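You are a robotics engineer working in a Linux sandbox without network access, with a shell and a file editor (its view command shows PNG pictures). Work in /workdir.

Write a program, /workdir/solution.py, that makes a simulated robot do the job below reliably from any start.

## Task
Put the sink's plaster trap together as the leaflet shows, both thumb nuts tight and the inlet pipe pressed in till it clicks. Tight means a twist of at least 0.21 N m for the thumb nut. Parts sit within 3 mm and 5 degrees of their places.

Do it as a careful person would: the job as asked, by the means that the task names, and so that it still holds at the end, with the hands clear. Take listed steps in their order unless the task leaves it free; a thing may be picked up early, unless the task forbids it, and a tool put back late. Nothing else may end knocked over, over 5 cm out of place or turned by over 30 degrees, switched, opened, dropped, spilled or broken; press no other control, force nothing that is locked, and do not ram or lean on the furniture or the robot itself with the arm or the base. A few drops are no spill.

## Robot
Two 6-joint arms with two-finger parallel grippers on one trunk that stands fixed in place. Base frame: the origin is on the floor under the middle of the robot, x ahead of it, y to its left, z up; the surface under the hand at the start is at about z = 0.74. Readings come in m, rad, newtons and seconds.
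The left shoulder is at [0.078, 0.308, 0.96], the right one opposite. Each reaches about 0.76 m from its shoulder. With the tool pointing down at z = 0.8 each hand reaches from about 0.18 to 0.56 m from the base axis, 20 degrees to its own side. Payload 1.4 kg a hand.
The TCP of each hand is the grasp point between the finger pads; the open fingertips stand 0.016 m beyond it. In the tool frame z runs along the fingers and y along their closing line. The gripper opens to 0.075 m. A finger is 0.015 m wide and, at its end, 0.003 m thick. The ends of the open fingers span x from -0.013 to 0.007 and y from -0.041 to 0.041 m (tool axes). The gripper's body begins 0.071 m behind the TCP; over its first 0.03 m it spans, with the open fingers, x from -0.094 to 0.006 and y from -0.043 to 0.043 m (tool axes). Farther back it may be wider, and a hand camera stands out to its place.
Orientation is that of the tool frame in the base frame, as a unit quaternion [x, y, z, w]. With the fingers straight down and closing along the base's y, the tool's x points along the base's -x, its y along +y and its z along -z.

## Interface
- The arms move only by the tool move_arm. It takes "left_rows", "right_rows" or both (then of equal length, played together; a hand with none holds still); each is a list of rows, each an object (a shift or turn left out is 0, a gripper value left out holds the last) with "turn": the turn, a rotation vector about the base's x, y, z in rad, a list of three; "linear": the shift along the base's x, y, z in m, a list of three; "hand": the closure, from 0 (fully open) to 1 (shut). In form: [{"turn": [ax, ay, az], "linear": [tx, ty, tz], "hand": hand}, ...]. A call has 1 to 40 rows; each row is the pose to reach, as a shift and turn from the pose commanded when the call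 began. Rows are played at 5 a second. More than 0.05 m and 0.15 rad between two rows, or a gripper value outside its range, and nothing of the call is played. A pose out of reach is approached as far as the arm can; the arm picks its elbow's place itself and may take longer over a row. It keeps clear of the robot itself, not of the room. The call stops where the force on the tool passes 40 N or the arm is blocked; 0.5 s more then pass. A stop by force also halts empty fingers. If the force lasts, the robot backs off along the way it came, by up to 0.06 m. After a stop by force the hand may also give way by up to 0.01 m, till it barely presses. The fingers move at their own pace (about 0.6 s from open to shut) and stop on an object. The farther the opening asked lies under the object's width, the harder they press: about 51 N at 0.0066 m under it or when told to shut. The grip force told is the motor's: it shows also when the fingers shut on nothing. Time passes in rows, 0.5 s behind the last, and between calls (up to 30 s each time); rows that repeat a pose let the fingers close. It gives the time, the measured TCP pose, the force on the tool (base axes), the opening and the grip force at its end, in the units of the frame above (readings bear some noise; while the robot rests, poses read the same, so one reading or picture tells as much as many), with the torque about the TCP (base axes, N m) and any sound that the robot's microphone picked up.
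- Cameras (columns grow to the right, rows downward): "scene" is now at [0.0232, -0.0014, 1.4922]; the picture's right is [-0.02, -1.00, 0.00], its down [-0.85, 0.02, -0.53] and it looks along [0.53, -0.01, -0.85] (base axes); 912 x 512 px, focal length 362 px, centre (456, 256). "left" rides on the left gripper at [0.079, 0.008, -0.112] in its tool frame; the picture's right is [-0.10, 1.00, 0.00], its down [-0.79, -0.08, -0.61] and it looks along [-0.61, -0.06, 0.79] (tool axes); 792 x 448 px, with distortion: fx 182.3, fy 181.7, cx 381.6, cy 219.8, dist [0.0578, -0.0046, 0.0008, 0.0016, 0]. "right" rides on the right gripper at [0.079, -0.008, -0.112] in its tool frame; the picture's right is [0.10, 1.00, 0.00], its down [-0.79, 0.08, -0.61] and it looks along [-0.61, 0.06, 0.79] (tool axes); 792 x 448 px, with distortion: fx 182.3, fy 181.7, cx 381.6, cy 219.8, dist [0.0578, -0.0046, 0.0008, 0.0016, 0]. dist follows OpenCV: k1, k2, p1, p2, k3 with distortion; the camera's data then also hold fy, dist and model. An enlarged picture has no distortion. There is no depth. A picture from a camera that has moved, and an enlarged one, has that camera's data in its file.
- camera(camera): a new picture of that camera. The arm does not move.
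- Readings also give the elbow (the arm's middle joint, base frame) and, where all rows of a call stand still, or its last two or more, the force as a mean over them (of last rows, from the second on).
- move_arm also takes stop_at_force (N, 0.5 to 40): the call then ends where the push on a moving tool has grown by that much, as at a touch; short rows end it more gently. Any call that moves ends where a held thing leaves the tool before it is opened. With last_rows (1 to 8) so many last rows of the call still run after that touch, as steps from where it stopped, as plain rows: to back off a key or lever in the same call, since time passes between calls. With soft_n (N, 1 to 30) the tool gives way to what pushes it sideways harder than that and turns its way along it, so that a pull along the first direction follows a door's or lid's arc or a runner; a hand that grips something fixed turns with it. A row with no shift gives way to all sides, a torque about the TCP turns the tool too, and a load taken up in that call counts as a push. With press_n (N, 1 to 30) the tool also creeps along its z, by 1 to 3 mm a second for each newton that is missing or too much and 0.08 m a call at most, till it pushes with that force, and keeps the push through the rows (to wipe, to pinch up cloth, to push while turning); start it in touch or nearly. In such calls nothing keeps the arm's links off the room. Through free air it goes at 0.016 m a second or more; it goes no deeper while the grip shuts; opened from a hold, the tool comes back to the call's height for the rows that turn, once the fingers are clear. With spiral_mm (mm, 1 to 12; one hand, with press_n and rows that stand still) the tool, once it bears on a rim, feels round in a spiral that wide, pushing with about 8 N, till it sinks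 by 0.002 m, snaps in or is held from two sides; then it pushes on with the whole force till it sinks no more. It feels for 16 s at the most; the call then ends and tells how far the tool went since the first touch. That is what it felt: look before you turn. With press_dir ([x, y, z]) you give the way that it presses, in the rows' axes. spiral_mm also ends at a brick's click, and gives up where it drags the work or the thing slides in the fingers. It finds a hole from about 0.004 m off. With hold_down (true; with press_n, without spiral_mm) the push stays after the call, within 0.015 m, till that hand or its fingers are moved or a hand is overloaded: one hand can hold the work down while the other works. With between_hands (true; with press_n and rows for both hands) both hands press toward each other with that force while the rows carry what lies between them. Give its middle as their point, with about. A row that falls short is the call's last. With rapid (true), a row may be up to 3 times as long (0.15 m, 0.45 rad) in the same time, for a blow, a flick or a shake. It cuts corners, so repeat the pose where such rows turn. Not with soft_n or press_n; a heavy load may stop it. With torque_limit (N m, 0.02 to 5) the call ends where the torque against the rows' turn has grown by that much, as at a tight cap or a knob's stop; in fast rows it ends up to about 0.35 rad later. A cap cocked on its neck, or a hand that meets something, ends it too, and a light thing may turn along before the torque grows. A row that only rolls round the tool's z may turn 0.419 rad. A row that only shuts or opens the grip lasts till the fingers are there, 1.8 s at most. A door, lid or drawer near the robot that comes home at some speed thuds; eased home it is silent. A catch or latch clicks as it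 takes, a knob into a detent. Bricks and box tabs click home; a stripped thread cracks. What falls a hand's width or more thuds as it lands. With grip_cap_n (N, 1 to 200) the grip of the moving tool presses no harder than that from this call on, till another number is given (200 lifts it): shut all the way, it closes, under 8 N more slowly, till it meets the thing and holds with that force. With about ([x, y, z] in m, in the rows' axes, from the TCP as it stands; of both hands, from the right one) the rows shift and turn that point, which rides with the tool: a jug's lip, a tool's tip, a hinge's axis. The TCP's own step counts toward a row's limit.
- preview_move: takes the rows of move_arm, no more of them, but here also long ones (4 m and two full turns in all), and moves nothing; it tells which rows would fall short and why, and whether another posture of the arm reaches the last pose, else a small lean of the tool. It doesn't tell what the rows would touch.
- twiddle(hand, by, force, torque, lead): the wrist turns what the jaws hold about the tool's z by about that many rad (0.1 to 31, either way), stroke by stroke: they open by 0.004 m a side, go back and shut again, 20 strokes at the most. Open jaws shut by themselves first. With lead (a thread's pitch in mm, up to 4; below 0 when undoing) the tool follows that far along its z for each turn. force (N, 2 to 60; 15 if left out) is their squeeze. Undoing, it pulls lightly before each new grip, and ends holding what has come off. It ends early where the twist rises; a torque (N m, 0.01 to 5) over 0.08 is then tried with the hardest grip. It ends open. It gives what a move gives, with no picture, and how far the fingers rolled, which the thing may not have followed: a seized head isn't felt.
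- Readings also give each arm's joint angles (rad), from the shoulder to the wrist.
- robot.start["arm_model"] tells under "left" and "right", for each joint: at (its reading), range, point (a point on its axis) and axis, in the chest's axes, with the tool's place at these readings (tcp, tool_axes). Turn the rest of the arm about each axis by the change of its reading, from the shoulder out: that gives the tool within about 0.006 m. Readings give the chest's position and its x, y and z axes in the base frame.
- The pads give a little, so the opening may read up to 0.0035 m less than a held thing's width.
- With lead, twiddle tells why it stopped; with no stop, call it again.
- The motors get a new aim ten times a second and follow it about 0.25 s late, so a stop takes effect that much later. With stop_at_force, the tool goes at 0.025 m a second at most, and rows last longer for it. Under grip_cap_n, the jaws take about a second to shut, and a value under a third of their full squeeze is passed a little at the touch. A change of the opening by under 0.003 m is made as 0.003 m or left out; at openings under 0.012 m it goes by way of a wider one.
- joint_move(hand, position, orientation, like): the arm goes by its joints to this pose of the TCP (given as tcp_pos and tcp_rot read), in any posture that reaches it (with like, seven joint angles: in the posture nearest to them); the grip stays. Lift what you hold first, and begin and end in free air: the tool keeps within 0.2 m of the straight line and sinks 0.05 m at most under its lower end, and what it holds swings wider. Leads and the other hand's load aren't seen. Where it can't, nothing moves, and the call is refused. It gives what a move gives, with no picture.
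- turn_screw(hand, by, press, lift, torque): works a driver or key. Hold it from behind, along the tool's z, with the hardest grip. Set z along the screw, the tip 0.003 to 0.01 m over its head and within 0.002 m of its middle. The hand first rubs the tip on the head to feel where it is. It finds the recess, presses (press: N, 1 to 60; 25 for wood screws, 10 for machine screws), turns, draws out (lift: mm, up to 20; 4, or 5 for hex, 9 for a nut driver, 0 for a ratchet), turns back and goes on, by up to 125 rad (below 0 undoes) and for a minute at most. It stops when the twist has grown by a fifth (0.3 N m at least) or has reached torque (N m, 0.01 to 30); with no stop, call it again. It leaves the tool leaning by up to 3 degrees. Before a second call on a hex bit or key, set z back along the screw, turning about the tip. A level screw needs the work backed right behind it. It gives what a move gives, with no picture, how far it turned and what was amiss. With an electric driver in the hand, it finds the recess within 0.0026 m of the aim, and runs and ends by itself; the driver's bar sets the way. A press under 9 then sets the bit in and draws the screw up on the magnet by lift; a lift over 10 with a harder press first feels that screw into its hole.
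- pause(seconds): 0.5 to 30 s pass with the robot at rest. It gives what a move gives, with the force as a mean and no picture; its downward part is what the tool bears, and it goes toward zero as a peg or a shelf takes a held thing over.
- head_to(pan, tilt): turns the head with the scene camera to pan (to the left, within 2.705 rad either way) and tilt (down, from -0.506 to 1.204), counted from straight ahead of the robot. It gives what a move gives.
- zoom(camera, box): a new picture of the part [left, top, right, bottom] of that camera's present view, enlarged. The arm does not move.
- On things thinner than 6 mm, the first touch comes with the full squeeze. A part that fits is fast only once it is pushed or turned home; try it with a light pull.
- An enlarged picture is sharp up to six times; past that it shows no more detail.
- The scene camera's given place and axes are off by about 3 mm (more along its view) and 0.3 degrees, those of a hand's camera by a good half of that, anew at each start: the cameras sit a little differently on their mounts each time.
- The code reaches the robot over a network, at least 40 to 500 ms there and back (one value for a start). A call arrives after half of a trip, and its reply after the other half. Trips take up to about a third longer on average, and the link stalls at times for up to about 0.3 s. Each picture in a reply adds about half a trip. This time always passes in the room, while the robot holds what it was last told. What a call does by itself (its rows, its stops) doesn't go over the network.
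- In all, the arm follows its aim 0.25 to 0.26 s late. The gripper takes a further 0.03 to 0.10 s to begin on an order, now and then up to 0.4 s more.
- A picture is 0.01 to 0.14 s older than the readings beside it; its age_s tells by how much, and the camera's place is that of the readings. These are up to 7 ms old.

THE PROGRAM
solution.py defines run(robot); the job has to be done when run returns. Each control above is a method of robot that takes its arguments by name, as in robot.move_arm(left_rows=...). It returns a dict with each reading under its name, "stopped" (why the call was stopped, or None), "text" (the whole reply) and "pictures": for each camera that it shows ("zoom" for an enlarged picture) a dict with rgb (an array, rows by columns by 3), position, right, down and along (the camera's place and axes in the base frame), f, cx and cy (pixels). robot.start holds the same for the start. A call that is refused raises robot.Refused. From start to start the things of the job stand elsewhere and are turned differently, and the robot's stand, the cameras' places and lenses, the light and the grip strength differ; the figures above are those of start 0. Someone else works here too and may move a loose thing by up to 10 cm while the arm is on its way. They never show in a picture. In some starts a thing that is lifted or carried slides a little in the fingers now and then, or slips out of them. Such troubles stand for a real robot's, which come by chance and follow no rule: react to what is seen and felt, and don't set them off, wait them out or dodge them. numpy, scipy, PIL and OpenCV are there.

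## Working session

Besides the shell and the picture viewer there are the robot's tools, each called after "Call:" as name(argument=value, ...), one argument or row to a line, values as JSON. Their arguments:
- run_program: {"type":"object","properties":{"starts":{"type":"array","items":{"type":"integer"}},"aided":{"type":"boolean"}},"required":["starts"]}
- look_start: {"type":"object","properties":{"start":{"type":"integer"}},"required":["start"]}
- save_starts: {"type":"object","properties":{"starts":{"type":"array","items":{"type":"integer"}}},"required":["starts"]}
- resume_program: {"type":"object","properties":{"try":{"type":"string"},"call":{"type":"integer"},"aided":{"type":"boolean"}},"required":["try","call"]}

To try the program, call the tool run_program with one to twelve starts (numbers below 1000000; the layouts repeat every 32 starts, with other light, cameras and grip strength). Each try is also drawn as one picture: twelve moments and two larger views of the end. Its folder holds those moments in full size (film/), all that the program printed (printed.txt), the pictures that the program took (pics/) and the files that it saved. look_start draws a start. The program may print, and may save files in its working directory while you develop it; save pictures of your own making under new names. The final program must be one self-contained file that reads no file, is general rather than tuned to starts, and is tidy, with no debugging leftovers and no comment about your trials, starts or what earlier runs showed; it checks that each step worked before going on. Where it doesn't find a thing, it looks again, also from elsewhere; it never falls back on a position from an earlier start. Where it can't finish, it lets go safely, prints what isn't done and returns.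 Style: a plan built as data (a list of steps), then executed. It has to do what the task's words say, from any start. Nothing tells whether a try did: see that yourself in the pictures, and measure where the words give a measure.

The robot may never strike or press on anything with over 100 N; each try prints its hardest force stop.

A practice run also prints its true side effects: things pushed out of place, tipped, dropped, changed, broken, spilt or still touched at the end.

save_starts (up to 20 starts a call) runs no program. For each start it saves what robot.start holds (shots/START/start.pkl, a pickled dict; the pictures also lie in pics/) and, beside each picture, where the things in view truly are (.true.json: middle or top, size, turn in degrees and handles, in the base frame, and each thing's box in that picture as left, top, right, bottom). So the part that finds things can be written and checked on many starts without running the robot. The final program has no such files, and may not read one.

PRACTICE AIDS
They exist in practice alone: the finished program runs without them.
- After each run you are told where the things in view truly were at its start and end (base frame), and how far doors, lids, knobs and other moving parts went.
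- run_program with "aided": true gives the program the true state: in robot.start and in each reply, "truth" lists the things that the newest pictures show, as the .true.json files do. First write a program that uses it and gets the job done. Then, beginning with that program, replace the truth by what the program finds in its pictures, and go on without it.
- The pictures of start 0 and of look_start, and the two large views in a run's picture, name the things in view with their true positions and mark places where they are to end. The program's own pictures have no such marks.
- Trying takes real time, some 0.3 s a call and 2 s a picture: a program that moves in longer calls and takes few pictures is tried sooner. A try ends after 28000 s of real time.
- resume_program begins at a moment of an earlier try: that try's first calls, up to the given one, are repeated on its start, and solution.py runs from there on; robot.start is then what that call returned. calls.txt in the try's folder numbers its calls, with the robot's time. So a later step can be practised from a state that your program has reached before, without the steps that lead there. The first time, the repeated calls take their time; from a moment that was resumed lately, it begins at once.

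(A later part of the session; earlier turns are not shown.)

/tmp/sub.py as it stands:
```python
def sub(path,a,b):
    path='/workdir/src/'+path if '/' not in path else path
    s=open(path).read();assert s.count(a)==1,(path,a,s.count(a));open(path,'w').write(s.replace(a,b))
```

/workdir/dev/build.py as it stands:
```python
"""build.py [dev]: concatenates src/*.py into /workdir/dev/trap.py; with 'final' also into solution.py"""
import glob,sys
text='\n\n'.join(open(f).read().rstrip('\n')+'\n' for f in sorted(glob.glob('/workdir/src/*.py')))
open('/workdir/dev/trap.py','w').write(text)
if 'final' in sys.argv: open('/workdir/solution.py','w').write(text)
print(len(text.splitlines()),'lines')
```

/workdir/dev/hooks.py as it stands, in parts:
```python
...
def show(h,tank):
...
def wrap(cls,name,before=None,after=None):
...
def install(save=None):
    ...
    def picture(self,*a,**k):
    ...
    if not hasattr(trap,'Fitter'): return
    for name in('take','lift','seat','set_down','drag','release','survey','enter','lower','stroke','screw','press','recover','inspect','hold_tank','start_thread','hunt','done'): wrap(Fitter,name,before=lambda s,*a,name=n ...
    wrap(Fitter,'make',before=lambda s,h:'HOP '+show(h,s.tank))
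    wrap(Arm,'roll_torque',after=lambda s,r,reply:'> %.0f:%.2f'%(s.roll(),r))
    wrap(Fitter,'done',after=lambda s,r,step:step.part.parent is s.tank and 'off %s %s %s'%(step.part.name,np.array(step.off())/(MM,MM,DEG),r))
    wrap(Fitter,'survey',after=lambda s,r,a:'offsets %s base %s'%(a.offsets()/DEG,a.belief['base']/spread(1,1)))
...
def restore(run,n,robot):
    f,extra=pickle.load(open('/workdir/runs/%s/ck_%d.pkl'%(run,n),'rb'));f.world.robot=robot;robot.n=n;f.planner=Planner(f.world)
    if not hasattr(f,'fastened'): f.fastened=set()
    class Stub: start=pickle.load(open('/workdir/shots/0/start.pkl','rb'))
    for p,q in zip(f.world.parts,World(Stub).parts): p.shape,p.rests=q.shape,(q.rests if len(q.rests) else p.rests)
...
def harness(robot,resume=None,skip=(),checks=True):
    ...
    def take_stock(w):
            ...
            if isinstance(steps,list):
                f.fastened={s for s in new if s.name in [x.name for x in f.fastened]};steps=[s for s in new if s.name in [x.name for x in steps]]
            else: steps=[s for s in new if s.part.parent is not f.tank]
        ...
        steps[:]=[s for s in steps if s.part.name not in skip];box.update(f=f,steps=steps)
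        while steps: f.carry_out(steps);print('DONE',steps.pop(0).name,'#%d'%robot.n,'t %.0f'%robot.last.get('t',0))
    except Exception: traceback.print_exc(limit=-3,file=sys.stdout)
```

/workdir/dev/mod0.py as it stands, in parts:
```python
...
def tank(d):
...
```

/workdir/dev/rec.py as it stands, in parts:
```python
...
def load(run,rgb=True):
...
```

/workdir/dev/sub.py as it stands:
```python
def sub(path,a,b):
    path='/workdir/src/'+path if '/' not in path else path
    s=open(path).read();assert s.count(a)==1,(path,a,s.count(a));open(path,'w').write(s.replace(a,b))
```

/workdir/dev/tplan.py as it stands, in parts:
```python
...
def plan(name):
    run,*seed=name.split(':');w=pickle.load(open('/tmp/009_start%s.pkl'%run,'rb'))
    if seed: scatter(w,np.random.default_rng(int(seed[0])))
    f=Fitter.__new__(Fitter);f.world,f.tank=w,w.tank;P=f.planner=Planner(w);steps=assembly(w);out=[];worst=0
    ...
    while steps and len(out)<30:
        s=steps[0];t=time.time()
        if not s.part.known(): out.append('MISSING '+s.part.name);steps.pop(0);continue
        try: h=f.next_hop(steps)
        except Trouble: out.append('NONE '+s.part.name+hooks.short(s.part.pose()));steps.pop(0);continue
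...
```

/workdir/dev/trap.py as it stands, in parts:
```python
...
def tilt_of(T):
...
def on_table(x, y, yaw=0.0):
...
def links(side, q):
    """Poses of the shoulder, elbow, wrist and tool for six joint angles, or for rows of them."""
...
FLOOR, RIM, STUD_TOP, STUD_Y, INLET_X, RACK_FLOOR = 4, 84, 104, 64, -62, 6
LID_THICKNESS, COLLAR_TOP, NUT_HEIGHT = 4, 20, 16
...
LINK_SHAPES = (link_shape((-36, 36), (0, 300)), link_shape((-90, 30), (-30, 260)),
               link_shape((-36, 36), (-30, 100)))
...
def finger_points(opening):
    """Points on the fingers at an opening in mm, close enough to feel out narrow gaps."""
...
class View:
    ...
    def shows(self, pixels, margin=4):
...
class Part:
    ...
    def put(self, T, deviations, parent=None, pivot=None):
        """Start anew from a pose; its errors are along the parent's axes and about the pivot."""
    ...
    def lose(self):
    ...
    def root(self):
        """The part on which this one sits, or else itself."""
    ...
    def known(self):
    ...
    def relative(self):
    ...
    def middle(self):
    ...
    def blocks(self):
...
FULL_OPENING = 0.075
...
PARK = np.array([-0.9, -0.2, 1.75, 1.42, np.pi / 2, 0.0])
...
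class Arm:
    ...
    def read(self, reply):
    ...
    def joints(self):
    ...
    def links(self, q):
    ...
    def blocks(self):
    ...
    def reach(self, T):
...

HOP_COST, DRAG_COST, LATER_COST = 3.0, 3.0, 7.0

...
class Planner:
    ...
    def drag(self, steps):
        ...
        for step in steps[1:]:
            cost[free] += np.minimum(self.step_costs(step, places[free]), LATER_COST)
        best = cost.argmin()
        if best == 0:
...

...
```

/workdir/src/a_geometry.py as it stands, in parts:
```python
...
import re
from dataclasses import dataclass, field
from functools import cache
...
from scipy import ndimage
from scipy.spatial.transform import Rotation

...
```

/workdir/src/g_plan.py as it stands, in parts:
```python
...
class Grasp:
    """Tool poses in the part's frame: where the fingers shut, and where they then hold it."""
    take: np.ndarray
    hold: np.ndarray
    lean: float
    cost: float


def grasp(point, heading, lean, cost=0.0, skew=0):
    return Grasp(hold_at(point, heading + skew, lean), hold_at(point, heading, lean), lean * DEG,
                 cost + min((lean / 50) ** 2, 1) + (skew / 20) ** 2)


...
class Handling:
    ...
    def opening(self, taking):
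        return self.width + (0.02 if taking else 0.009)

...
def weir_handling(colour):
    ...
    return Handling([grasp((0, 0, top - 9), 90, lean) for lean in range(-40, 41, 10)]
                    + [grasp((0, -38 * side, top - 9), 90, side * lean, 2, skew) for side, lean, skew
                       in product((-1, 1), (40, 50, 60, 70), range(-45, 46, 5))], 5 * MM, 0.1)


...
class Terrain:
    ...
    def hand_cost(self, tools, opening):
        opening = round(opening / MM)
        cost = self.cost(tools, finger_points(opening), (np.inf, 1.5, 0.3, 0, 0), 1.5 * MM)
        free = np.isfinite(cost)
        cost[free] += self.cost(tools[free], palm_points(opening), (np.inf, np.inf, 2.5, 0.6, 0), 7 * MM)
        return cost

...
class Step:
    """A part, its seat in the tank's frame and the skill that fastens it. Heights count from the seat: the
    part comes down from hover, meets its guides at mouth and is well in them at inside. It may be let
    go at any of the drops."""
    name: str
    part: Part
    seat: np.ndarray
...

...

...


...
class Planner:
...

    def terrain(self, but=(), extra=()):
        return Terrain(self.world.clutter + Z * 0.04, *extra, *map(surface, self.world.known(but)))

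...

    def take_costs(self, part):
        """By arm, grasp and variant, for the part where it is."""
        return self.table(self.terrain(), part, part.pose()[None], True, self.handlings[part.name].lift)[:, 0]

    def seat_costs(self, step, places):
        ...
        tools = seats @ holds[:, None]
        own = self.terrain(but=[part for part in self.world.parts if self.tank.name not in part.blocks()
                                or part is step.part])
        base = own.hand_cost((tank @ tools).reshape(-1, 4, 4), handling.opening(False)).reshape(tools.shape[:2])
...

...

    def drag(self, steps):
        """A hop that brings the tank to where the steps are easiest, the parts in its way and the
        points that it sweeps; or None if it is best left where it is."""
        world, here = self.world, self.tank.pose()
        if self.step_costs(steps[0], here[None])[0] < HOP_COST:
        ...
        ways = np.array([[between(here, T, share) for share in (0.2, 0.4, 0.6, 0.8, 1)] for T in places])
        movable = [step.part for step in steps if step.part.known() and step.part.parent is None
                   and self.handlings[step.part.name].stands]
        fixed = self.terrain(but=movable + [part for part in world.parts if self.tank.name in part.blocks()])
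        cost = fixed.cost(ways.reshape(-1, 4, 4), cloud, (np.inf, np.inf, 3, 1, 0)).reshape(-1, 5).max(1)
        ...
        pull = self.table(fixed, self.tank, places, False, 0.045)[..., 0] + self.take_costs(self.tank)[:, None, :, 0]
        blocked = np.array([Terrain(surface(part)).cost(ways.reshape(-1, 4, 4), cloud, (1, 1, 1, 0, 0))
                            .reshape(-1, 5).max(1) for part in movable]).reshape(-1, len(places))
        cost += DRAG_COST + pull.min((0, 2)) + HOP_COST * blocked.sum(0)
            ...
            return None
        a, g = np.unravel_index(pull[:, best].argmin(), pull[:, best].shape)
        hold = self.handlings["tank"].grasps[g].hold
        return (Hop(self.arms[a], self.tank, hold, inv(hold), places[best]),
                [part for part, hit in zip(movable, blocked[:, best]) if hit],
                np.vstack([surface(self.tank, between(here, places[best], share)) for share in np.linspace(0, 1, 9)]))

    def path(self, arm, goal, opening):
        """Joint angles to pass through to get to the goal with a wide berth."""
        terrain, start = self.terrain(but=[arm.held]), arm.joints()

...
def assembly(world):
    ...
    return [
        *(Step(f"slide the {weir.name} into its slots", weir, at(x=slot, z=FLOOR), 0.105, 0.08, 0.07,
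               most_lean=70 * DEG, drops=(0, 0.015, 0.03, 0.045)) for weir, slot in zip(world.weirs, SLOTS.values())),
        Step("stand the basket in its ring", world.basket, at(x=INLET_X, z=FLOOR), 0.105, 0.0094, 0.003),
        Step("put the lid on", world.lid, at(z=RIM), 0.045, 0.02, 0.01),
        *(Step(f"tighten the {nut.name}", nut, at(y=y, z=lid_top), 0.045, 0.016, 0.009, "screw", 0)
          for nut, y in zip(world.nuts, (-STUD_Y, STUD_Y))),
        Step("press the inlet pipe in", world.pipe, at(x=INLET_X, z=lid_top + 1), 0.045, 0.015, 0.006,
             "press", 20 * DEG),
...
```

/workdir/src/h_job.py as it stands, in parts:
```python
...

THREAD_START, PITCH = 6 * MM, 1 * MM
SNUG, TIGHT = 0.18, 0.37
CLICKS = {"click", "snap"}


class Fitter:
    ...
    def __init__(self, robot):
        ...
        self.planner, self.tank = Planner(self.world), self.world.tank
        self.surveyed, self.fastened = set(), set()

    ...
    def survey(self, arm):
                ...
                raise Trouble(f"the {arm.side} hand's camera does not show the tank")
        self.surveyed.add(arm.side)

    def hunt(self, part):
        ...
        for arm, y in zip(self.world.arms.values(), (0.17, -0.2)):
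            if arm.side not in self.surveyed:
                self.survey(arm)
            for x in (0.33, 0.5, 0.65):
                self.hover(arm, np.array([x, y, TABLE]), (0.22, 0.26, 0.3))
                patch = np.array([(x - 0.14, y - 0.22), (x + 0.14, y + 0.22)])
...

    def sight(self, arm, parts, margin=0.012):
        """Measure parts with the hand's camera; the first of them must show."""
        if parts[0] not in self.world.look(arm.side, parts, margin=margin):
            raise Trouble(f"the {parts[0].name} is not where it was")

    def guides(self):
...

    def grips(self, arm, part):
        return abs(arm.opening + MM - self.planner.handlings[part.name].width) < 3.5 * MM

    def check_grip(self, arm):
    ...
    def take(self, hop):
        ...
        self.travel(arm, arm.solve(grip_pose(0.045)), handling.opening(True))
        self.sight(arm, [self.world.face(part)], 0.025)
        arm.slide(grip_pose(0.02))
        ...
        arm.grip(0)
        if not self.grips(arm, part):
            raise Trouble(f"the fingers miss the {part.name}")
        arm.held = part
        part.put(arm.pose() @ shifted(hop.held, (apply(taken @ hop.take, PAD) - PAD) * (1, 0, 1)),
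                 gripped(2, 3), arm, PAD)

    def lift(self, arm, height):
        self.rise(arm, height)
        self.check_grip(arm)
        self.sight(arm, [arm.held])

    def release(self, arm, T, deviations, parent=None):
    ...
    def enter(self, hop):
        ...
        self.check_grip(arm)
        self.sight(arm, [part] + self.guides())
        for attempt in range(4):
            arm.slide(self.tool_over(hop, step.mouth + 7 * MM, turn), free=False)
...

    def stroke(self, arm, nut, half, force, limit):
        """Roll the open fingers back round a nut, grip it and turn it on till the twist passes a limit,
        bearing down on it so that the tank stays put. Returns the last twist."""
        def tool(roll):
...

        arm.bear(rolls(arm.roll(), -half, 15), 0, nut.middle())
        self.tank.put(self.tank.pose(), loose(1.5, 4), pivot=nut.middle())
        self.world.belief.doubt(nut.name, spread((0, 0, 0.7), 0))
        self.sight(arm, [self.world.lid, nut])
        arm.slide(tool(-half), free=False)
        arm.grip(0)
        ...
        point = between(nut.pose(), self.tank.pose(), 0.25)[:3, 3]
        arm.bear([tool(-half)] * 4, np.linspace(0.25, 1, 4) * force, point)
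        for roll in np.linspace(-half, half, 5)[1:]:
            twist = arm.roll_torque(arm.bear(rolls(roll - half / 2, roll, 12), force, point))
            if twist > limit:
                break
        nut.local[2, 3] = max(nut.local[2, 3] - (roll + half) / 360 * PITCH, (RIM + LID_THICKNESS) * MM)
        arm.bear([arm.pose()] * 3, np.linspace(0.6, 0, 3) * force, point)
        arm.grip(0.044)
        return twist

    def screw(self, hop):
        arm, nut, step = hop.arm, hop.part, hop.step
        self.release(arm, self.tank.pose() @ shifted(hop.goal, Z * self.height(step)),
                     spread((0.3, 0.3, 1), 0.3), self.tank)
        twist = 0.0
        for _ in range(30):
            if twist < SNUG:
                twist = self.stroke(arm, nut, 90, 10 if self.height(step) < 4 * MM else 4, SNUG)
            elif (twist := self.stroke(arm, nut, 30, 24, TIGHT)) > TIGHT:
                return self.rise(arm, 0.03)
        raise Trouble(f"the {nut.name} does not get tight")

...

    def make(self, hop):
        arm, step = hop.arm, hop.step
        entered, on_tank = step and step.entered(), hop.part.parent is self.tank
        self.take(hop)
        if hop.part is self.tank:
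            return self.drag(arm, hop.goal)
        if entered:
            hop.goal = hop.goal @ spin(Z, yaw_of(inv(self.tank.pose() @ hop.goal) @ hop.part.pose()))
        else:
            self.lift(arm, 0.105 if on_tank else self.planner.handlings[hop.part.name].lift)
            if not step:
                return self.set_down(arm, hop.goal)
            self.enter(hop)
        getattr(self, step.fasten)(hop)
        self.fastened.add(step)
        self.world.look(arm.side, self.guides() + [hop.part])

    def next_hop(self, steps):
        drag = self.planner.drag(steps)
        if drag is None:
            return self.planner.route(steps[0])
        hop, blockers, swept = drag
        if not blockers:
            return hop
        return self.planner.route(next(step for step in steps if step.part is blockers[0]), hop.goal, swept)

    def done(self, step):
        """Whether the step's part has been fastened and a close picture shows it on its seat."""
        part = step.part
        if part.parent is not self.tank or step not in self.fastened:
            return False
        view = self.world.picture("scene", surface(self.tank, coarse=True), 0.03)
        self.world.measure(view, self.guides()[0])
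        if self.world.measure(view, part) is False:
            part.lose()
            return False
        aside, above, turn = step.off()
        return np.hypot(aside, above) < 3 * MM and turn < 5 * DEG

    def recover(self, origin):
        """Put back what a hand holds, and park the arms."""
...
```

```bash
cd /workdir/dev; python3 - <<'EOF'
from sub import sub
G='g_plan.py';H='h_job.py'
sub(G,'''    take: np.ndarray
    hold: np.ndarray
    lean: float
    cost: float


def grasp(point, heading, lean, cost=0.0, skew=0):
    return Grasp(hold_at(point, heading + skew, lean), hold_at(point, heading, lean), lean * DEG,
                 cost + min((lean / 50) ** 2, 1) + (skew / 20) ** 2)
''','''    take: np.ndarray
    hold: np.ndarray
    cost: float


def grasp(point, heading, lean, cost=0.0, skew=0):
    return Grasp(hold_at(point, heading + skew, lean), hold_at(point, heading, lean),
                 cost + min((lean / 50) ** 2, 1) + (skew / 15) ** 2)
''')
sub(G,'''                    + [grasp((0, -38 * side, top - 9), 90, side * lean, 2, skew) for side, lean, skew
                       in product((-1, 1), (40, 50, 60, 70), range(-45, 46, 5))], 5 * MM, 0.1)''',
'''                    + [grasp((0, -40, top - depth), 90, lean, 5 - depth / 3, skew) for depth, lean, skew
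                       in product((6, 9), (40, 50, 57, 63, 67, 70), range(-51, 52, 3))], 5 * MM, 0.1)''')
sub(G,'''        cost[free] += self.cost(tools[free], palm_points(opening), (np.inf, np.inf, 2.5, 0.6, 0), 7 * MM)
''','''        lowest = apply(tools[free], palm_points(opening))[..., 2].min(1, initial=np.inf)
        cost[free] += (self.cost(tools[free], palm_points(opening), (np.inf, np.inf, 2.5, 0.6, 0))
                       + 2 * shortage(lowest - TABLE, 0, 0.018))
''')
sub(G,'''    """A part, its seat in the tank's frame and the skill that fastens it. Heights count from the seat: the
    part comes down from hover, meets its guides at mouth and is well in them at inside. It may be let
    go at any of the drops."""
    name: str
''','''    """A part, its seat in the tank's frame and the skill that fastens it. Steps with one number may go in
    any order. Heights count from the seat: the part comes down from hover, meets its guides at mouth
    and is well in them at inside. It may be let go at any of the drops."""
    number: int
    name: str
''')
sub(G,'''        *(Step(f"slide''','''        *(Step(1, f"slide''')
sub(G,'Step("stand','Step(2, "stand');sub(G,'Step("put','Step(3, "put');sub(G,'Step(f"tighten','Step(4, f"tighten');sub(G,'Step("press','Step(5, "press')
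sub(G,'''    def take_costs(self, part):
        """By arm, grasp and variant, for the part where it is."""
        return self.table(self.terrain(), part, part.pose()[None], True, self.handlings[part.name].lift)[:, 0]
''','''    def take_costs(self, part, without=()):
        """By arm, grasp and variant, for the part where it is. A full hand can only keep what it has."""
        handling = self.handlings[part.name]
        costs = self.table(self.terrain(without), part, part.pose()[None], True, handling.lift)[:, 0]
        costs[[bool(arm.held) or part.parent in self.arms for arm in self.arms]] = np.inf
        if part.parent in self.arms:
            unlike = np.abs(handling.each("hold") @ part.relative() - np.eye(4)).sum((1, 2))
            costs[self.arms.index(part.parent), unlike.argmin()] = 0
        return costs

    def easiest_first(self, steps):
        """Sort the steps that are due by how well their parts can be taken."""
        due = [step for step in steps if step.number == steps[0].number]
        steps[:len(due)] = sorted(due, key=lambda step: self.take_costs(step.part).min() if step.part.known() else np.inf)

    def movable(self, steps):
        return [step for step in steps
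                if step.part.known() and step.part.parent is None and self.handlings[step.part.name].stands]
''')
sub(G,'''        return Terrain(self.world.clutter + Z * 0.04, *extra, *map(surface, self.world.known(but)))''',
'''        held = [arm.held for arm in self.arms]
        return Terrain(self.world.clutter + Z * 0.04, *map(surface, self.world.known([*but, *held])))''')
sub(G,'def terrain(self, but=(), extra=()):','def terrain(self, but=()):')
sub(G,'terrain, start = self.terrain(but=[arm.held]), arm.joints()','terrain, start = self.terrain(), arm.joints()')
sub(G,'''    def drag(self, steps):
        """A hop that brings the tank to where the steps are easiest, the parts in its way and the
        points that it sweeps; or None if it is best left where it is."""
''','''    def drag(self, steps):
        """A hop that brings the tank to where the steps are easiest, or one that clears its way there;
        None if it is best left where it is."""
''')
sub(G,'''        movable = [step.part for step in steps if step.part.known() and step.part.parent is None
                   and self.handlings[step.part.name].stands]
        fixed = self.terrain(but=movable + [part for part in world.parts if self.tank.name in part.blocks()])''',
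'''        movable = self.movable(steps)
        fixed = self.terrain([step.part for step in movable] + [part for part in world.parts if part.root() is self.tank])''')
sub(G,'''        blocked = np.array([Terrain(surface(part)).cost(ways.reshape(-1, 4, 4), cloud, (1, 1, 1, 0, 0))
                            .reshape(-1, 5).max(1) for part in movable]).reshape(-1, len(places))''',
'''        blocked = np.array([Terrain(surface(step.part)).cost(ways.reshape(-1, 4, 4), cloud, (1, 1, 1, 0, 0))
                            .reshape(-1, 5).max(1) for step in movable]).reshape(-1, len(places))''')
sub(G,'''        a, g = np.unravel_index(pull[:, best].argmin(), pull[:, best].shape)
        hold = self.handlings["tank"].grasps[g].hold
        return (Hop(self.arms[a], self.tank, hold, inv(hold), places[best]),
                [part for part, hit in zip(movable, blocked[:, best]) if hit],
                np.vstack([surface(self.tank, between(here, places[best], share)) for share in np.linspace(0, 1, 9)]))
''','''        if blocked[:, best].any():
            swept = np.vstack([surface(self.tank, between(here, places[best], share)) for share in np.linspace(0, 1, 9)])
            return self.route(movable[blocked[:, best].argmax()], places[best], swept)
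        a, g = np.unravel_index(pull[:, best].argmin(), pull[:, best].shape)
        hold = self.handlings["tank"].grasps[g].hold
        return Hop(self.arms[a], self.tank, hold, inv(hold), places[best])

    def make_room(self, steps):
        """A hop that takes away what keeps the hands from the first step's part; None if nothing does."""
        part, movable = steps[0].part, self.movable(steps[1:])
        now = self.take_costs(part).min()
        if now < HOP_COST:
            return None
        costs = self.take_costs(part, [step.part for step in movable])
        if not costs.min() + HOP_COST < now:
            return None
        _, g, variant = np.unravel_index(costs.argmin(), costs.shape)
        tool = variants(part, part.pose())[variant] @ self.handlings[part.name].grasps[g].take
        hand = apply(tool, hand_shape(60, True).cloud(5 * MM))
        nearest = min(movable, key=lambda step: distance.cdist(surface(step.part, coarse=True), hand).min())
        return self.route(nearest, self.tank.pose(), hand[hand[:, 2] < TABLE + 0.1])

    def next_hop(self, steps):
        return self.make_room(steps) or self.drag(steps) or self.route(steps[0])
''')
sub(G,'''        own = self.terrain(but=[part for part in self.world.parts if self.tank.name not in part.blocks()
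                                or part is step.part])''','''        own = self.terrain([part for part in self.world.parts if part.root() is not self.tank or part is step.part])''')
sub('a_geometry.py','from scipy.spatial.transform import Rotation','from scipy.spatial import distance\nfrom scipy.spatial.transform import Rotation')

s=open('/workdir/src/h_job.py').read()
s=s[:s.index('    def make(self, hop):')]+'''    def make(self, hop):
        arm, part, step = hop.arm, hop.part, hop.step
        entered = step and step.entered()
        if arm.held is not part:
            self.origin = None if part.parent else part.pose()
            self.take(hop)
            if part is self.tank:
                return self.drag(arm, hop.goal)
            if not entered:
                self.lift(arm, step.hover if self.origin is None and step else self.planner.handlings[part.name].lift)
        if not step:
            return self.set_down(arm, hop.goal)
        if entered:
            hop.goal = hop.goal @ spin(Z, yaw_of(inv(self.tank.pose() @ hop.goal) @ part.pose()))
        else:
            self.enter(hop)
        getattr(self, step.fasten)(hop)
        self.world.look(arm.side, self.guides() + [part])

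    def seated(self, step):
        """Whether the step's part is on its seat, as far as a close picture shows."""
        if step.part.parent is not self.tank:
            return False
        view = self.world.picture("scene", surface(self.tank, coarse=True), 0.03)
        self.world.measure(view, self.guides()[0])
        if self.world.measure(view, step.part) is False:
            step.part.lose()
            return False
        aside, above, turn = step.off()
        return np.hypot(aside, above) < 3 * MM and turn < 5 * DEG

    def withdraw(self, keep):
        """Park the arms. Unless told to keep it, a hand first puts back what it holds."""
        for arm in self.world.arms.values():
            if arm.held is self.tank:
                self.release(arm, self.tank.pose(), loose(6, 4))
            elif arm.held and self.origin is None:
                self.release(arm, arm.held.pose(), spread(3, 4), self.tank)
            elif arm.held:
                self.rise(arm, 0.1)
                if not keep:
                    self.set_down(arm, self.origin)
            if np.abs(arm.joints() - PARK).max() > 0.1:
                if not arm.held:
                    arm.grip(min(arm.opening + 0.012, FULL_OPENING))
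                    self.rise(arm, 0.05)
                self.travel(arm, PARK)

    def advance(self, steps):
        """Look, and make the next hop towards the steps. Returns the step that it has completed, if any."""
        self.world.take_stock()
        if not self.tank.known():
            self.hunt(self.tank)
        while self.unsurveyed:
            self.survey(self.unsurveyed[0])
            self.travel(self.unsurveyed.pop(0), PARK)
        self.planner.easiest_first(steps)
        if not steps[0].part.known():
            self.hunt(steps[0].part)
        hop = self.planner.next_hop(steps)
        self.make(hop)
        self.travel(hop.arm, PARK)
        return hop.step if hop.step and self.seated(hop.step) else None

    def complete_one(self, steps):
        """Complete one of the steps that are due; the later ones have a say in where things are put."""
        troubles = 0
        for _ in range(MOST_HOPS):
            try:
                if step := self.advance(steps):
                    return step
            except Trouble as trouble:
                print(f"Trying again: {trouble}.")
                troubles += 1
                self.withdraw(keep=troubles % 2)
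            if troubles == MOST_TROUBLES:
                break
        raise Trouble("too many tries")


def run(robot):
    fitter = Fitter(robot)
    plan = assembly(fitter.world)
    steps = list(plan)
    try:
        fitter.begin()
        while steps:
            step = fitter.complete_one(steps)
            steps.remove(step)
            print(f"Done: {step.name}.")
        steps = [step for step in plan if not fitter.seated(step)]
    except (Trouble, robot.Refused) as trouble:
        print(f"Stopping: {trouble}.")
        with suppress(Trouble, robot.Refused):
            fitter.withdraw(keep=False)
    print("Not done: " + "; ".join(step.name for step in steps) if steps else "The trap is put together.")
'''
open('/workdir/src/h_job.py','w').write(s)
sub('a_geometry.py','from dataclasses','from contextlib import suppress\nfrom dataclasses')
sub(H,'CLICKS = {"click", "snap"}\n','CLICKS = {"click", "snap"}\nMOST_HOPS, MOST_TROUBLES = 16, 8\n')
sub(H,'self.surveyed, self.fastened = set(), set()','self.unsurveyed = list(self.world.arms.values())\n        self.origin = None')
sub(H,'''        self.surveyed.add(arm.side)
''','')
sub(H,'''            if arm.side not in self.surveyed:
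                self.survey(arm)
            for x in''','''            for x in''')
sub(H,'''        if arm.side not in self.surveyed:
            self.survey(arm)

''','''        skew = gap(np.eye(4), hop.take @ hop.held)[1] if part in self.world.weirs else 0.0

''')
sub(H,'''    def grips(self, arm, part):
        return abs(arm.opening + MM - self.planner.handlings[part.name].width) < 3.5 * MM
''','''    def grips(self, arm, part, skew=0.0):
        """Whether the fingers have stopped at the part's width."""
        return -3.5 * MM < arm.opening + MM - self.planner.handlings[part.name].width < 3.5 * MM + 0.03 * skew
''')
sub(H,'''        if not self.grips(arm, part):
            raise Trouble(f"the fingers miss the {part.name}")''','''        if not self.grips(arm, part, skew):
            raise Trouble(f"the fingers miss the {part.name}")''')
sub(H,'gripped(2, 3), arm, PAD)','gripped(2 + 4 * skew, 3 + 16 * skew), arm, PAD)')
sub(H,'''        skew = gap(np.eye(4), hop.take @ hop.held)[1] if part in self.world.weirs else 0.0
''','''        skew = part.shape.turn_between(np.eye(4), hop.take @ hop.held) * (part in self.world.weirs)
''')
sub(H,'''    def sight(self, arm, parts, margin=0.012):
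        """Measure parts with the hand's camera; the first of them must show."""
        if parts[0] not in self.world.look(arm.side, parts, margin=margin):
            raise Trouble(f"the {parts[0].name} is not where it was")
''','''    def sight(self, arm, needed, also=(), margin=0.012):
        """Measure parts with the hand's camera; the needed ones must show."""
        seen = self.world.look(arm.side, [*needed, *also], margin=margin)
        for part in needed:
            if part not in seen:
                raise Trouble(f"the {part.name} is not where it was")
''')
sub(H,'self.sight(arm, [self.world.face(part)], 0.025)','self.sight(arm, [self.world.face(part)], margin=0.025)')
sub(H,'''        self.check_grip(arm)
        self.sight(arm, [part] + self.guides())
        for attempt''','''        self.check_grip(arm)
        self.sight(arm, [part, self.world.face(self.tank)])
        for attempt''')
sub(H,'''            self.sight(arm, [part] + self.guides())
''','''            self.sight(arm, [part], self.guides())
''')
sub(H,'self.sight(arm, [self.world.lid, nut])','self.sight(arm, [self.world.lid], [nut])')
sub(H,'''    def stroke(self, arm, nut, half, force, limit):
        """Roll the open fingers back round a nut, grip it and turn it on till the twist passes a limit,
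        bearing down on it so that the tank stays put. Returns the last twist."""''','''    def stroke(self, arm, nut, stops, force, limit):
        """Roll the open fingers back round a nut, grip it and turn it on from stop to stop (degrees) till the
        twist passes a limit, bearing down so that the tank stays put. Returns the last twist and stop."""''')
sub(H,'''        arm.bear(rolls(arm.roll(), -half, 15), 0, nut.middle())''','''        arm.bear(rolls(arm.roll(), stops[0], 15), 0, nut.middle())''')
sub(H,'arm.slide(tool(-half), free=False)','arm.slide(tool(stops[0]), free=False)')
sub(H,'''        arm.bear([tool(-half)] * 4, np.linspace(0.25, 1, 4) * force, point)
        for roll in np.linspace(-half, half, 5)[1:]:
            twist = arm.roll_torque(arm.bear(rolls(roll - half / 2, roll, 12), force, point))
            if twist > limit:
                break
        nut.local[2, 3] = max(nut.local[2, 3] - (roll + half) / 360 * PITCH, (RIM + LID_THICKNESS) * MM)''',
'''        arm.bear([tool(stops[0])] * 4, np.linspace(0.25, 1, 4) * force, point)
        for start, stop in zip(stops, stops[1:]):
            twist = arm.roll_torque(arm.bear(rolls(start, stop, 12), force, point))
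            if twist > limit:
                break
        nut.local[2, 3] = max(nut.local[2, 3] - (stop - stops[0]) / 360 * PITCH, (RIM + LID_THICKNESS) * MM)''')
sub(H,'''        arm.grip(0.044)
        return twist
''','''        arm.grip(0.044)
        return twist, stop
''')
sub(H,'''        twist = 0.0
        for _ in range(30):
            if twist < SNUG:
                twist = self.stroke(arm, nut, 90, 10 if self.height(step) < 4 * MM else 4, SNUG)
            elif (twist := self.stroke(arm, nut, 30, 24, TIGHT)) > TIGHT:
                return self.rise(arm, 0.03)
''','''        twist, stop, tight = 0.0, 0, 0
        for _ in range(30):
            if twist < SNUG:
                force = 10 if self.height(step) < 4 * MM else 4
                twist, stop = self.stroke(arm, nut, np.arange(-90, 91, FLAT), force, SNUG)
            else:
                twist, stop = self.stroke(arm, nut, stop % FLAT + np.arange(-FLAT, 1, 15), 24, TIGHT)
                tight = tight + 1 if twist > TIGHT else 0
            if tight == 2:
                return self.rise(arm, 0.03)
''')
sub(H,'''    def screw(self, hop):
''','''    def screw(self, hop):
        """Run a nut down in long strokes, then take it by its flats till two short ones in a row are hard."""
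''')
sub(H,'THREAD_START, PITCH = 6 * MM, 1 * MM','THREAD_START, PITCH, FLAT = 6 * MM, 1 * MM, 45')

T='/workdir/dev/tplan.py'
sub(T,'''        s=steps[0];t=time.time()
''','''        t=time.time();P.easiest_first(steps);s=steps[0]
''')
sub(T,'h=f.next_hop(steps)','h=P.next_hop(steps)')
sub(T,'''    if seed:''','''    if run in('2','11'): w.belief.mean[w.belief.slices['base'].start]=w.weirs[1].pose()[0,3]-.66
    if seed:''')
K='/workdir/dev/hooks.py'
sub(K,"'recover','inspect','hold_tank','start_thread','hunt','done')","'withdraw','hunt','seated')")
sub(K,"wrap(Fitter,'done',","wrap(Fitter,'seated',")
sub(K,"    if not hasattr(f,'fastened'): f.fastened=set()\n","    if not hasattr(f,'unsurveyed'): f.unsurveyed,f.origin=[],None\n")
sub(K,"f.fastened={s for s in new if s.name in [x.name for x in f.fastened]};","")
sub(K,"        while steps: f.carry_out(steps);print('DONE',steps.pop(0).name,'#%d'%robot.n,'t %.0f'%robot.last.get('t',0))",
"        while steps: s=f.complete_one(steps);steps.remove(s);print('DONE',s.name,'#%d'%robot.n)\n        print('FINAL',[f.seated(s) for s in assembly(f.world) if s.part.name not in skip])")
EOF
cd ..; python3 dev/build.py; cd dev; time python3 tplan.py -v 2 11 7 8 1 3
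```

```text
1958 lines
== 2 (11 hops, 3s) L:tank(30 s47)>405,-90,y-179(30 s103) L:yellow(67 skew18 s25)>seat+45(67 s194) L:blue(70 skew27 s15)>seat+30(70 s164) NONE green weir(729.8 0.8 746.0 y0.7 t0.0) R:basket(30 s336)>seat(30 s136) L:lid(30 s128)>seat(30 s50) L:second(0 s163)>235,105,up(0 s222) R:second(0 s48)>seat(0 s90) R:first(0 s72)>seat(0 s32) R:pipe(45 s328)>260,-35,up(40 s223) R:pipe(20 s229)>seat(20 s80)
== 11 (11 hops, 3s) R:tank(10 s68)>355,-90,y-160(10 s166) L:yellow(67 skew15 s15)>seat+45(67 s287) NONE blue weir(696.9 0.7 746.0 y-0.3 t0.0) NONE green weir(736.5 0.4 746.0 y-0.3 t0.0) R:basket(10 s52)>seat(10 s100) L:lid(45 s27)>seat(45 s59) L:first(0 s211)>seat(0 s49) R:second(15 s133)>260,0,up(15 s193) R:second(0 s152)>seat(0 s121) L:pipe(43 s107)>260,35,up(40 s224) R:pipe(10 s137)>seat(10 s78)
== 7 (12 hops, 4s) R:basket(10 s64)>460,-245,up(10 s121) L:lid(0 s37)>410,315,y90(0 s183) L:tank(40 s62)>405,0,y-90(40 s197) L:green(20 s79)>seat(20 s66) L:blue(20 s68)>seat(20 s120) L:yellow(20 s60)>seat(20 s94) R:basket(20 s164)>seat(20 s65) L:lid(0 s180)>seat(0 s41) R:first(0 s11)>seat(0 s66) NONE second nut(696.5 -196.4 740.0 y0.0 t0.0) R:pipe(27 s51)>385,175,up(60 s63) L:pipe(10 s179)>seat(10 s83)
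== 8 (13 hops, 2s) L:lid(0 s65)>410,350,y90(0 s171) L:tank(30 s50)>405,90,y-96(30 s249) L:green(20 s83)>seat(20 s137) L:blue(20 s77)>seat(20 s171) L:yellow(20 s69)>seat(20 s156) L:basket(40 s60)>seat(40 s163) L:lid(0 s171)>seat(0 s92) R:first(0 s39)>360,-105,up(0 s147) L:first(0 s34)>seat(0 s126) NONE second nut(692.0 -151.0 740.0 y-0.0 t0.0) R:pipe(23 s33)>399,-200,ly(23 s248) L:pipe(45 s125)>385,315,up(40 s248) L:pipe(0 s160)>seat(0 s124)
== 1 (12 hops, 3s) L:lid(0 s46)>335,210,y-90(0 s233) R:tank(20 s68)>380,-60,y-118(20 s153) L:green(20 s122)>seat(20 s67) L:blue(20 s111)>seat(20 s95) L:yellow(20 s97)>seat(20 s83) R:basket(10 s50)>seat(10 s69) L:lid(0 s255)>seat(0 s52) R:first(0 s41)>seat(0 s97) R:second(0 s262)>seat(0 s48) R:pipe(15 s34)>435,-231,ly(15 s147) R:pipe(43 s328)>310,-245,up(40 s300) R:pipe(20 s310)>seat(20 s90)
== 3 (12 hops, 3s) L:lid(30 s68)>410,175,y-90(30 s184) R:tank(30 s45)>455,-120,y-147(30 s85) L:green(30 s103)>seat(30 s49) L:blue(40 s132)>seat+15(40 s70) L:yellow(30 s79)>seat+15(30 s40) R:basket(20 s167)>seat(20 s74) R:lid(45 s64)>seat(45 s234) R:first(0 s181)>seat(0 s49) R:second(0 s44)>seat(0 s34) R:pipe(19 s27)>410,14,ly(20 s110) L:pipe(33 s111)>385,35,up(50 s278) R:pipe(20 s106)>seat(20 s54)
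real	0m42.864s
user	1m17.032s
sys	0m5.030s
```

```bash
cd /workdir/dev; python3 - <<'EOF'
import pickle
from trap import *
import hooks
def why(w,P,part,without,side):
    h=P.handlings[part.name];arm=w.arms[side];ter=P.terrain(without)
    tools=(variants(part,part.pose())[None]@h.each('take')[:,None]).reshape(-1,4,4)
    rc=reach_cost(arm,tools,h.lift);ok=np.flatnonzero(np.isfinite(rc));print(part.name,len(ok),'reachable')
    op=round(h.opening(True)/MM);rows=[]
    for i in ok:
        T=tools[i:i+1];q=arm.reach(T)[0];fr=arm.links(q)
        rows.append((tilt_of(T[0]@spin(Y,np.pi))/DEG,rc[i],ter.cost(T,finger_points(op),(9,1.5,.3,0,0),1.5*MM)[0],ter.cost(T,palm_points(op),(9,8,2.5,.6,0))[0],(apply(T[0],palm_points(op))[:,2].min()-TABLE)*1000,(apply(T[0],finger_points(op))[:,2].min()-TABLE)*1000,*[ter.cost(p,s.cloud(.036),(9,8,7,1,0))[0] for s,p in zip(LINK_SHAPES[1:],fr[1:3])],h.grasps[i//part.shape.symmetry].cost))
    for r in rows[:14]: print(np.array(r))
w=pickle.load(open('/tmp/009_start2.pkl','rb'));w.belief.mean[w.belief.slices['base'].start]=w.weirs[1].pose()[0,3]-.66;P=Planner(w)
why(w,P,w.weirs[2],[w.tank,w.lid,*w.weirs[:2]],'left')
w=pickle.load(open('/tmp/009_start7.pkl','rb'));P=Planner(w);print(w.clutter[np.linalg.norm(w.clutter[:,:2]-w.nuts[1].middle()[:2],axis=1)<.15][::5]*1000)
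why(w,P,w.nuts[1],[w.tank,w.lid,w.nuts[0],w.basket],'right')
EOF
```

```text
green weir 10 reachable
[67.   2.2  9.   0.   7.3 46.4  0.   0.  14.2]
[67.   1.8  9.   0.   7.3 46.4  0.   0.  15.6]
[70.   1.7  9.   0.  -0.4 46.7  0.   0.  13. ]
[70.   1.3  9.   0.  -0.4 46.7  0.   0.  14.2]
[70.   1.   9.   0.  -0.4 46.7  0.   0.  15.6]
[67.   2.2  9.   0.   4.3 43.4  0.   0.  13.2]
[67.   1.8  9.   0.   4.3 43.4  0.   0.  14.6]
[70.   1.7  9.   0.  -3.4 43.7  0.   0.  12. ]
[70.   1.3  9.   0.  -3.4 43.7  0.   0.  13.2]
[70.   1.   9.   0.  -3.4 43.7  0.   0.  14.6]
[]
second nut 13 reachable
[38.   1.8  9.   0.  41.1  0.9  0.   0.   0.6]
[38.   1.7  9.   0.  41.1  0.9  0.   0.   0.6]
[44.   0.2  9.   0.  24.8  0.9  0.   0.   0.8]
[44.   0.2  9.   0.  24.8  0.9  0.   0.   0.8]
[44.   0.5  9.   0.  24.8  0.9  0.   0.   0.8]
[44.   2.1  9.   0.  24.8  0.9  0.   0.   0.8]
[44.   0.7  9.   0.  24.9  0.9  0.   0.   0.8]
[50.   0.2  9.   0.   8.5  1.   0.   0.   1. ]
[50.   0.2  9.   0.   8.4  1.   0.   0.   1. ]
[50.   0.2  9.   0.   8.4  1.   0.   0.   1. ]
[50.   0.5  9.   0.   8.4  1.   0.   0.   1. ]
[50.   0.9  9.   0.   8.5  1.   0.   0.   1. ]
[50.   0.2  9.   0.   8.5  1.   0.   0.   1. ]
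```

```bash
cd /workdir/dev; python3 - <<'EOF'
from sub import sub
G='g_plan.py';H='h_job.py'
sub(G,'''        return self.width + (0.02 if taking else 0.009)''','''        return max(self.width + 0.02, 0.036) if taking else self.width + 0.009''')
sub(G,'(np.inf, 1.5, 0.3, 0, 0), 1.5 * MM)','(np.inf, 1.5, 0.3, 0, 0), 0.5 * MM)')
sub(G,'(40, 50, 57, 63, 67, 70)','(40, 50, 57, 63, 66, 69)')
EOF
cd ..; python3 dev/build.py; cd dev; time python3 tplan.py -v 2 11 7 8
```

```text
1958 lines
== 2 (11 hops, 3s) L:tank(30 s47)>405,-90,y-179(30 s103) L:yellow(66 skew21 s31)>seat+45(66 s192) L:blue(69 skew27 s13)>seat+30(69 s162) NONE green weir(729.8 0.8 746.0 y0.7 t0.0) R:basket(30 s336)>seat(30 s136) L:lid(30 s128)>seat(30 s50) L:second(0 s163)>235,105,up(0 s222) R:second(0 s48)>seat(0 s90) R:first(0 s72)>seat(0 s32) R:pipe(45 s328)>260,-35,up(40 s223) R:pipe(20 s229)>seat(20 s80)
== 11 (12 hops, 3s) R:tank(10 s68)>355,-90,y-160(10 s166) L:yellow(63 skew21 s24)>seat+45(63 s276) L:blue(63 skew36 s18)>seat+45(63 s253) L:lid(45 s27)>535,0,y90(45 s51) L:green(69 skew45 s7)>seat+45(69 s309) R:basket(10 s52)>seat(10 s100) L:lid(45 s43)>seat(45 s62) L:first(0 s211)>seat(0 s49) R:second(30 s111)>260,0,up(30 s193) R:second(0 s152)>seat(0 s121) L:pipe(43 s107)>260,35,up(40 s224) R:pipe(10 s137)>seat(10 s78)
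== 7 (14 hops, 4s) R:basket(10 s64)>460,-245,up(10 s121) L:lid(0 s37)>410,315,y90(0 s183) L:tank(40 s62)>405,0,y-90(40 s197) L:blue(20 s68)>seat(20 s120) L:green(20 s79)>seat(20 s66) L:yellow(20 s60)>seat(20 s94) R:basket(20 s164)>seat(20 s65) L:lid(0 s180)>seat(0 s41) R:first(0 s11)>seat(0 s66) L:tank(20 s142)>405,240,y-90(20 s273) R:second(44 s33)>360,0,up(44 s254) L:second(0 s68)>seat(0 s63) R:pipe(27 s51)>385,70,up(60 s237) L:pipe(0 s89)>seat(0 s148)
== 8 (15 hops, 3s) L:blue(40 s163)>seat+15(40 s38) L:lid(0 s65)>410,350,y-90(0 s183) L:tank(30 s50)>405,90,y-96(30 s249) L:green(20 s83)>seat(20 s137) L:yellow(20 s69)>seat(20 s156) L:basket(40 s60)>seat(40 s163) L:lid(0 s183)>seat(0 s92) R:first(0 s39)>360,-105,up(0 s147) L:first(0 s34)>seat(0 s126) L:tank(10 s58)>405,240,y-96(10 s105) R:second(44 s29)>360,0,up(44 s254) L:second(0 s68)>seat(0 s64) R:pipe(23 s33)>399,-130,ly(23 s220) L:pipe(45 s184)>385,70,up(40 s177) L:pipe(0 s89)>seat(0 s146)
real	0m31.329s
user	0m56.345s
sys	0m4.840s
```

```bash
cd /workdir/dev; python3 - <<'EOF'
import pickle
from trap import *
import hooks
w=pickle.load(open('/tmp/009_start7.pkl','rb'));P=Planner(w);steps=assembly(w)
w.tank.put(on_table(.405,0,-np.pi/2),loose(1,1))
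for s in steps[:6]: s.part.put(w.tank.pose()@s.seat,spread(1,1),w.tank)
places=np.array([w.tank.pose(),on_table(.405,.24,-np.pi/2)])
for s in steps[6:]: print(s.name,P.step_costs(s,places),P.take_costs(s.part).min((1,2)),P.seat_costs(s,places)[0].min((2,3)))
w=pickle.load(open('/tmp/009_start2.pkl','rb'));w.belief.mean[w.belief.slices['base'].start]=w.weirs[1].pose()[0,3]-.66;P=Planner(w);steps=assembly(w)
w.tank.put(on_table(.405,-.09,-179*DEG),loose(1,1))
for s in steps[:2]: s.part.put(w.tank.pose()@s.seat,spread(1,1),w.tank)
g=w.weirs[2];print(P.take_costs(g).min((1,2)),P.take_costs(g,[w.lid]).min((1,2)),P.seat_costs(steps[2],w.tank.pose()[None])[0].min(3)[0,0][np.isfinite(P.take_costs(g,[w.lid]).min(2)[0])],len(w.clutter),w.clutter[np.linalg.norm(w.clutter[:,:2]-(.68,.08),axis=1)<.15]*1000)
EOF
```

```text
tighten the second nut [inf 6.1] [inf 1.3] [[inf 1.8]
 [inf inf]]
press the inlet pipe in [4.6 4.5] [inf 1.4] [[0.1 0.1]
 [0.2 inf]]
[inf inf] [inf inf] [] 0 []
```

```bash
cd /workdir/dev; python3 - <<'EOF'
from sub import sub
G='g_plan.py'
sub(G,'''            cost[free] += np.minimum(self.step_costs(step, places[free]), LATER_COST)
''','''            later = np.minimum(self.step_costs(step, places[free]), 100)
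            cost[free] += np.minimum(later, later.min(initial=100) + 2 * DRAG_COST)
''')
sub(G,'HOP_COST, DRAG_COST, LATER_COST = 3.0, 3.0, 7.0','HOP_COST, DRAG_COST = 3.0, 3.0')
EOF
cd ..; python3 dev/build.py; cd dev; cat > why.py <<'EOF'
import pickle
from trap import *
import hooks
def why(w,P,part,without,side,n=14):
    h=P.handlings[part.name];arm=w.arms[side];ter=P.terrain(without)
    tools=(variants(part,part.pose())[None]@h.each('take')[:,None]).reshape(-1,4,4)
    rc=reach_cost(arm,tools,h.lift);ok=np.flatnonzero(np.isfinite(rc));print(part.name,len(ok),'reachable: lean reach fingers palm palmclear fingerclear links graspcost')
    op=round(h.opening(True)/MM);rows=[]
    for i in ok:
        T=tools[i:i+1];q=arm.reach(T)[0];fr=arm.links(q)
        rows.append((tilt_of(T[0]@spin(Y,np.pi))/DEG,rc[i],ter.cost(T,finger_points(op),(9,1.5,.3,0,0),.5*MM)[0],ter.cost(T,palm_points(op),(9,8,2.5,.6,0))[0],(apply(T[0],palm_points(op))[:,2].min()-TABLE)*1000,(apply(T[0],finger_points(op))[:,2].min()-TABLE)*1000,*[ter.cost(p,s.cloud(.036),(9,8,7,1,0))[0] for s,p in zip(LINK_SHAPES[1:],fr[1:3])],h.grasps[i//part.shape.symmetry].cost))
    for r in rows[:n]: print(np.array(r))
EOF
python3 - <<'EOF'
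from why import *
w=pickle.load(open('/tmp/009_start2.pkl','rb'));w.belief.mean[w.belief.slices['base'].start]=w.weirs[1].pose()[0,3]-.66;P=Planner(w)
why(w,P,w.weirs[2],[w.tank,w.lid,*w.weirs[:2]],'left')
EOF
```

```text
1959 lines
green weir 8 reachable: lean reach fingers palm palmclear fingerclear links graspcost
[66.   2.1  9.   0.   9.9 46.4  0.   0.  15.6]
[69.   2.   9.   0.   2.2 46.6  0.   0.  13. ]
[69.   1.6  9.   0.   2.2 46.6  0.   0.  14.2]
[69.   1.3  9.   0.   2.2 46.6  0.   0.  15.6]
[66.   2.1  9.   0.   6.9 43.4  0.   0.  14.6]
[69.   2.   9.   0.  -0.8 43.6  0.   0.  12. ]
[69.   1.6  9.   0.  -0.8 43.6  0.   0.  13.2]
[69.   1.2  9.   0.  -0.8 43.6  0.   0.  14.6]
```

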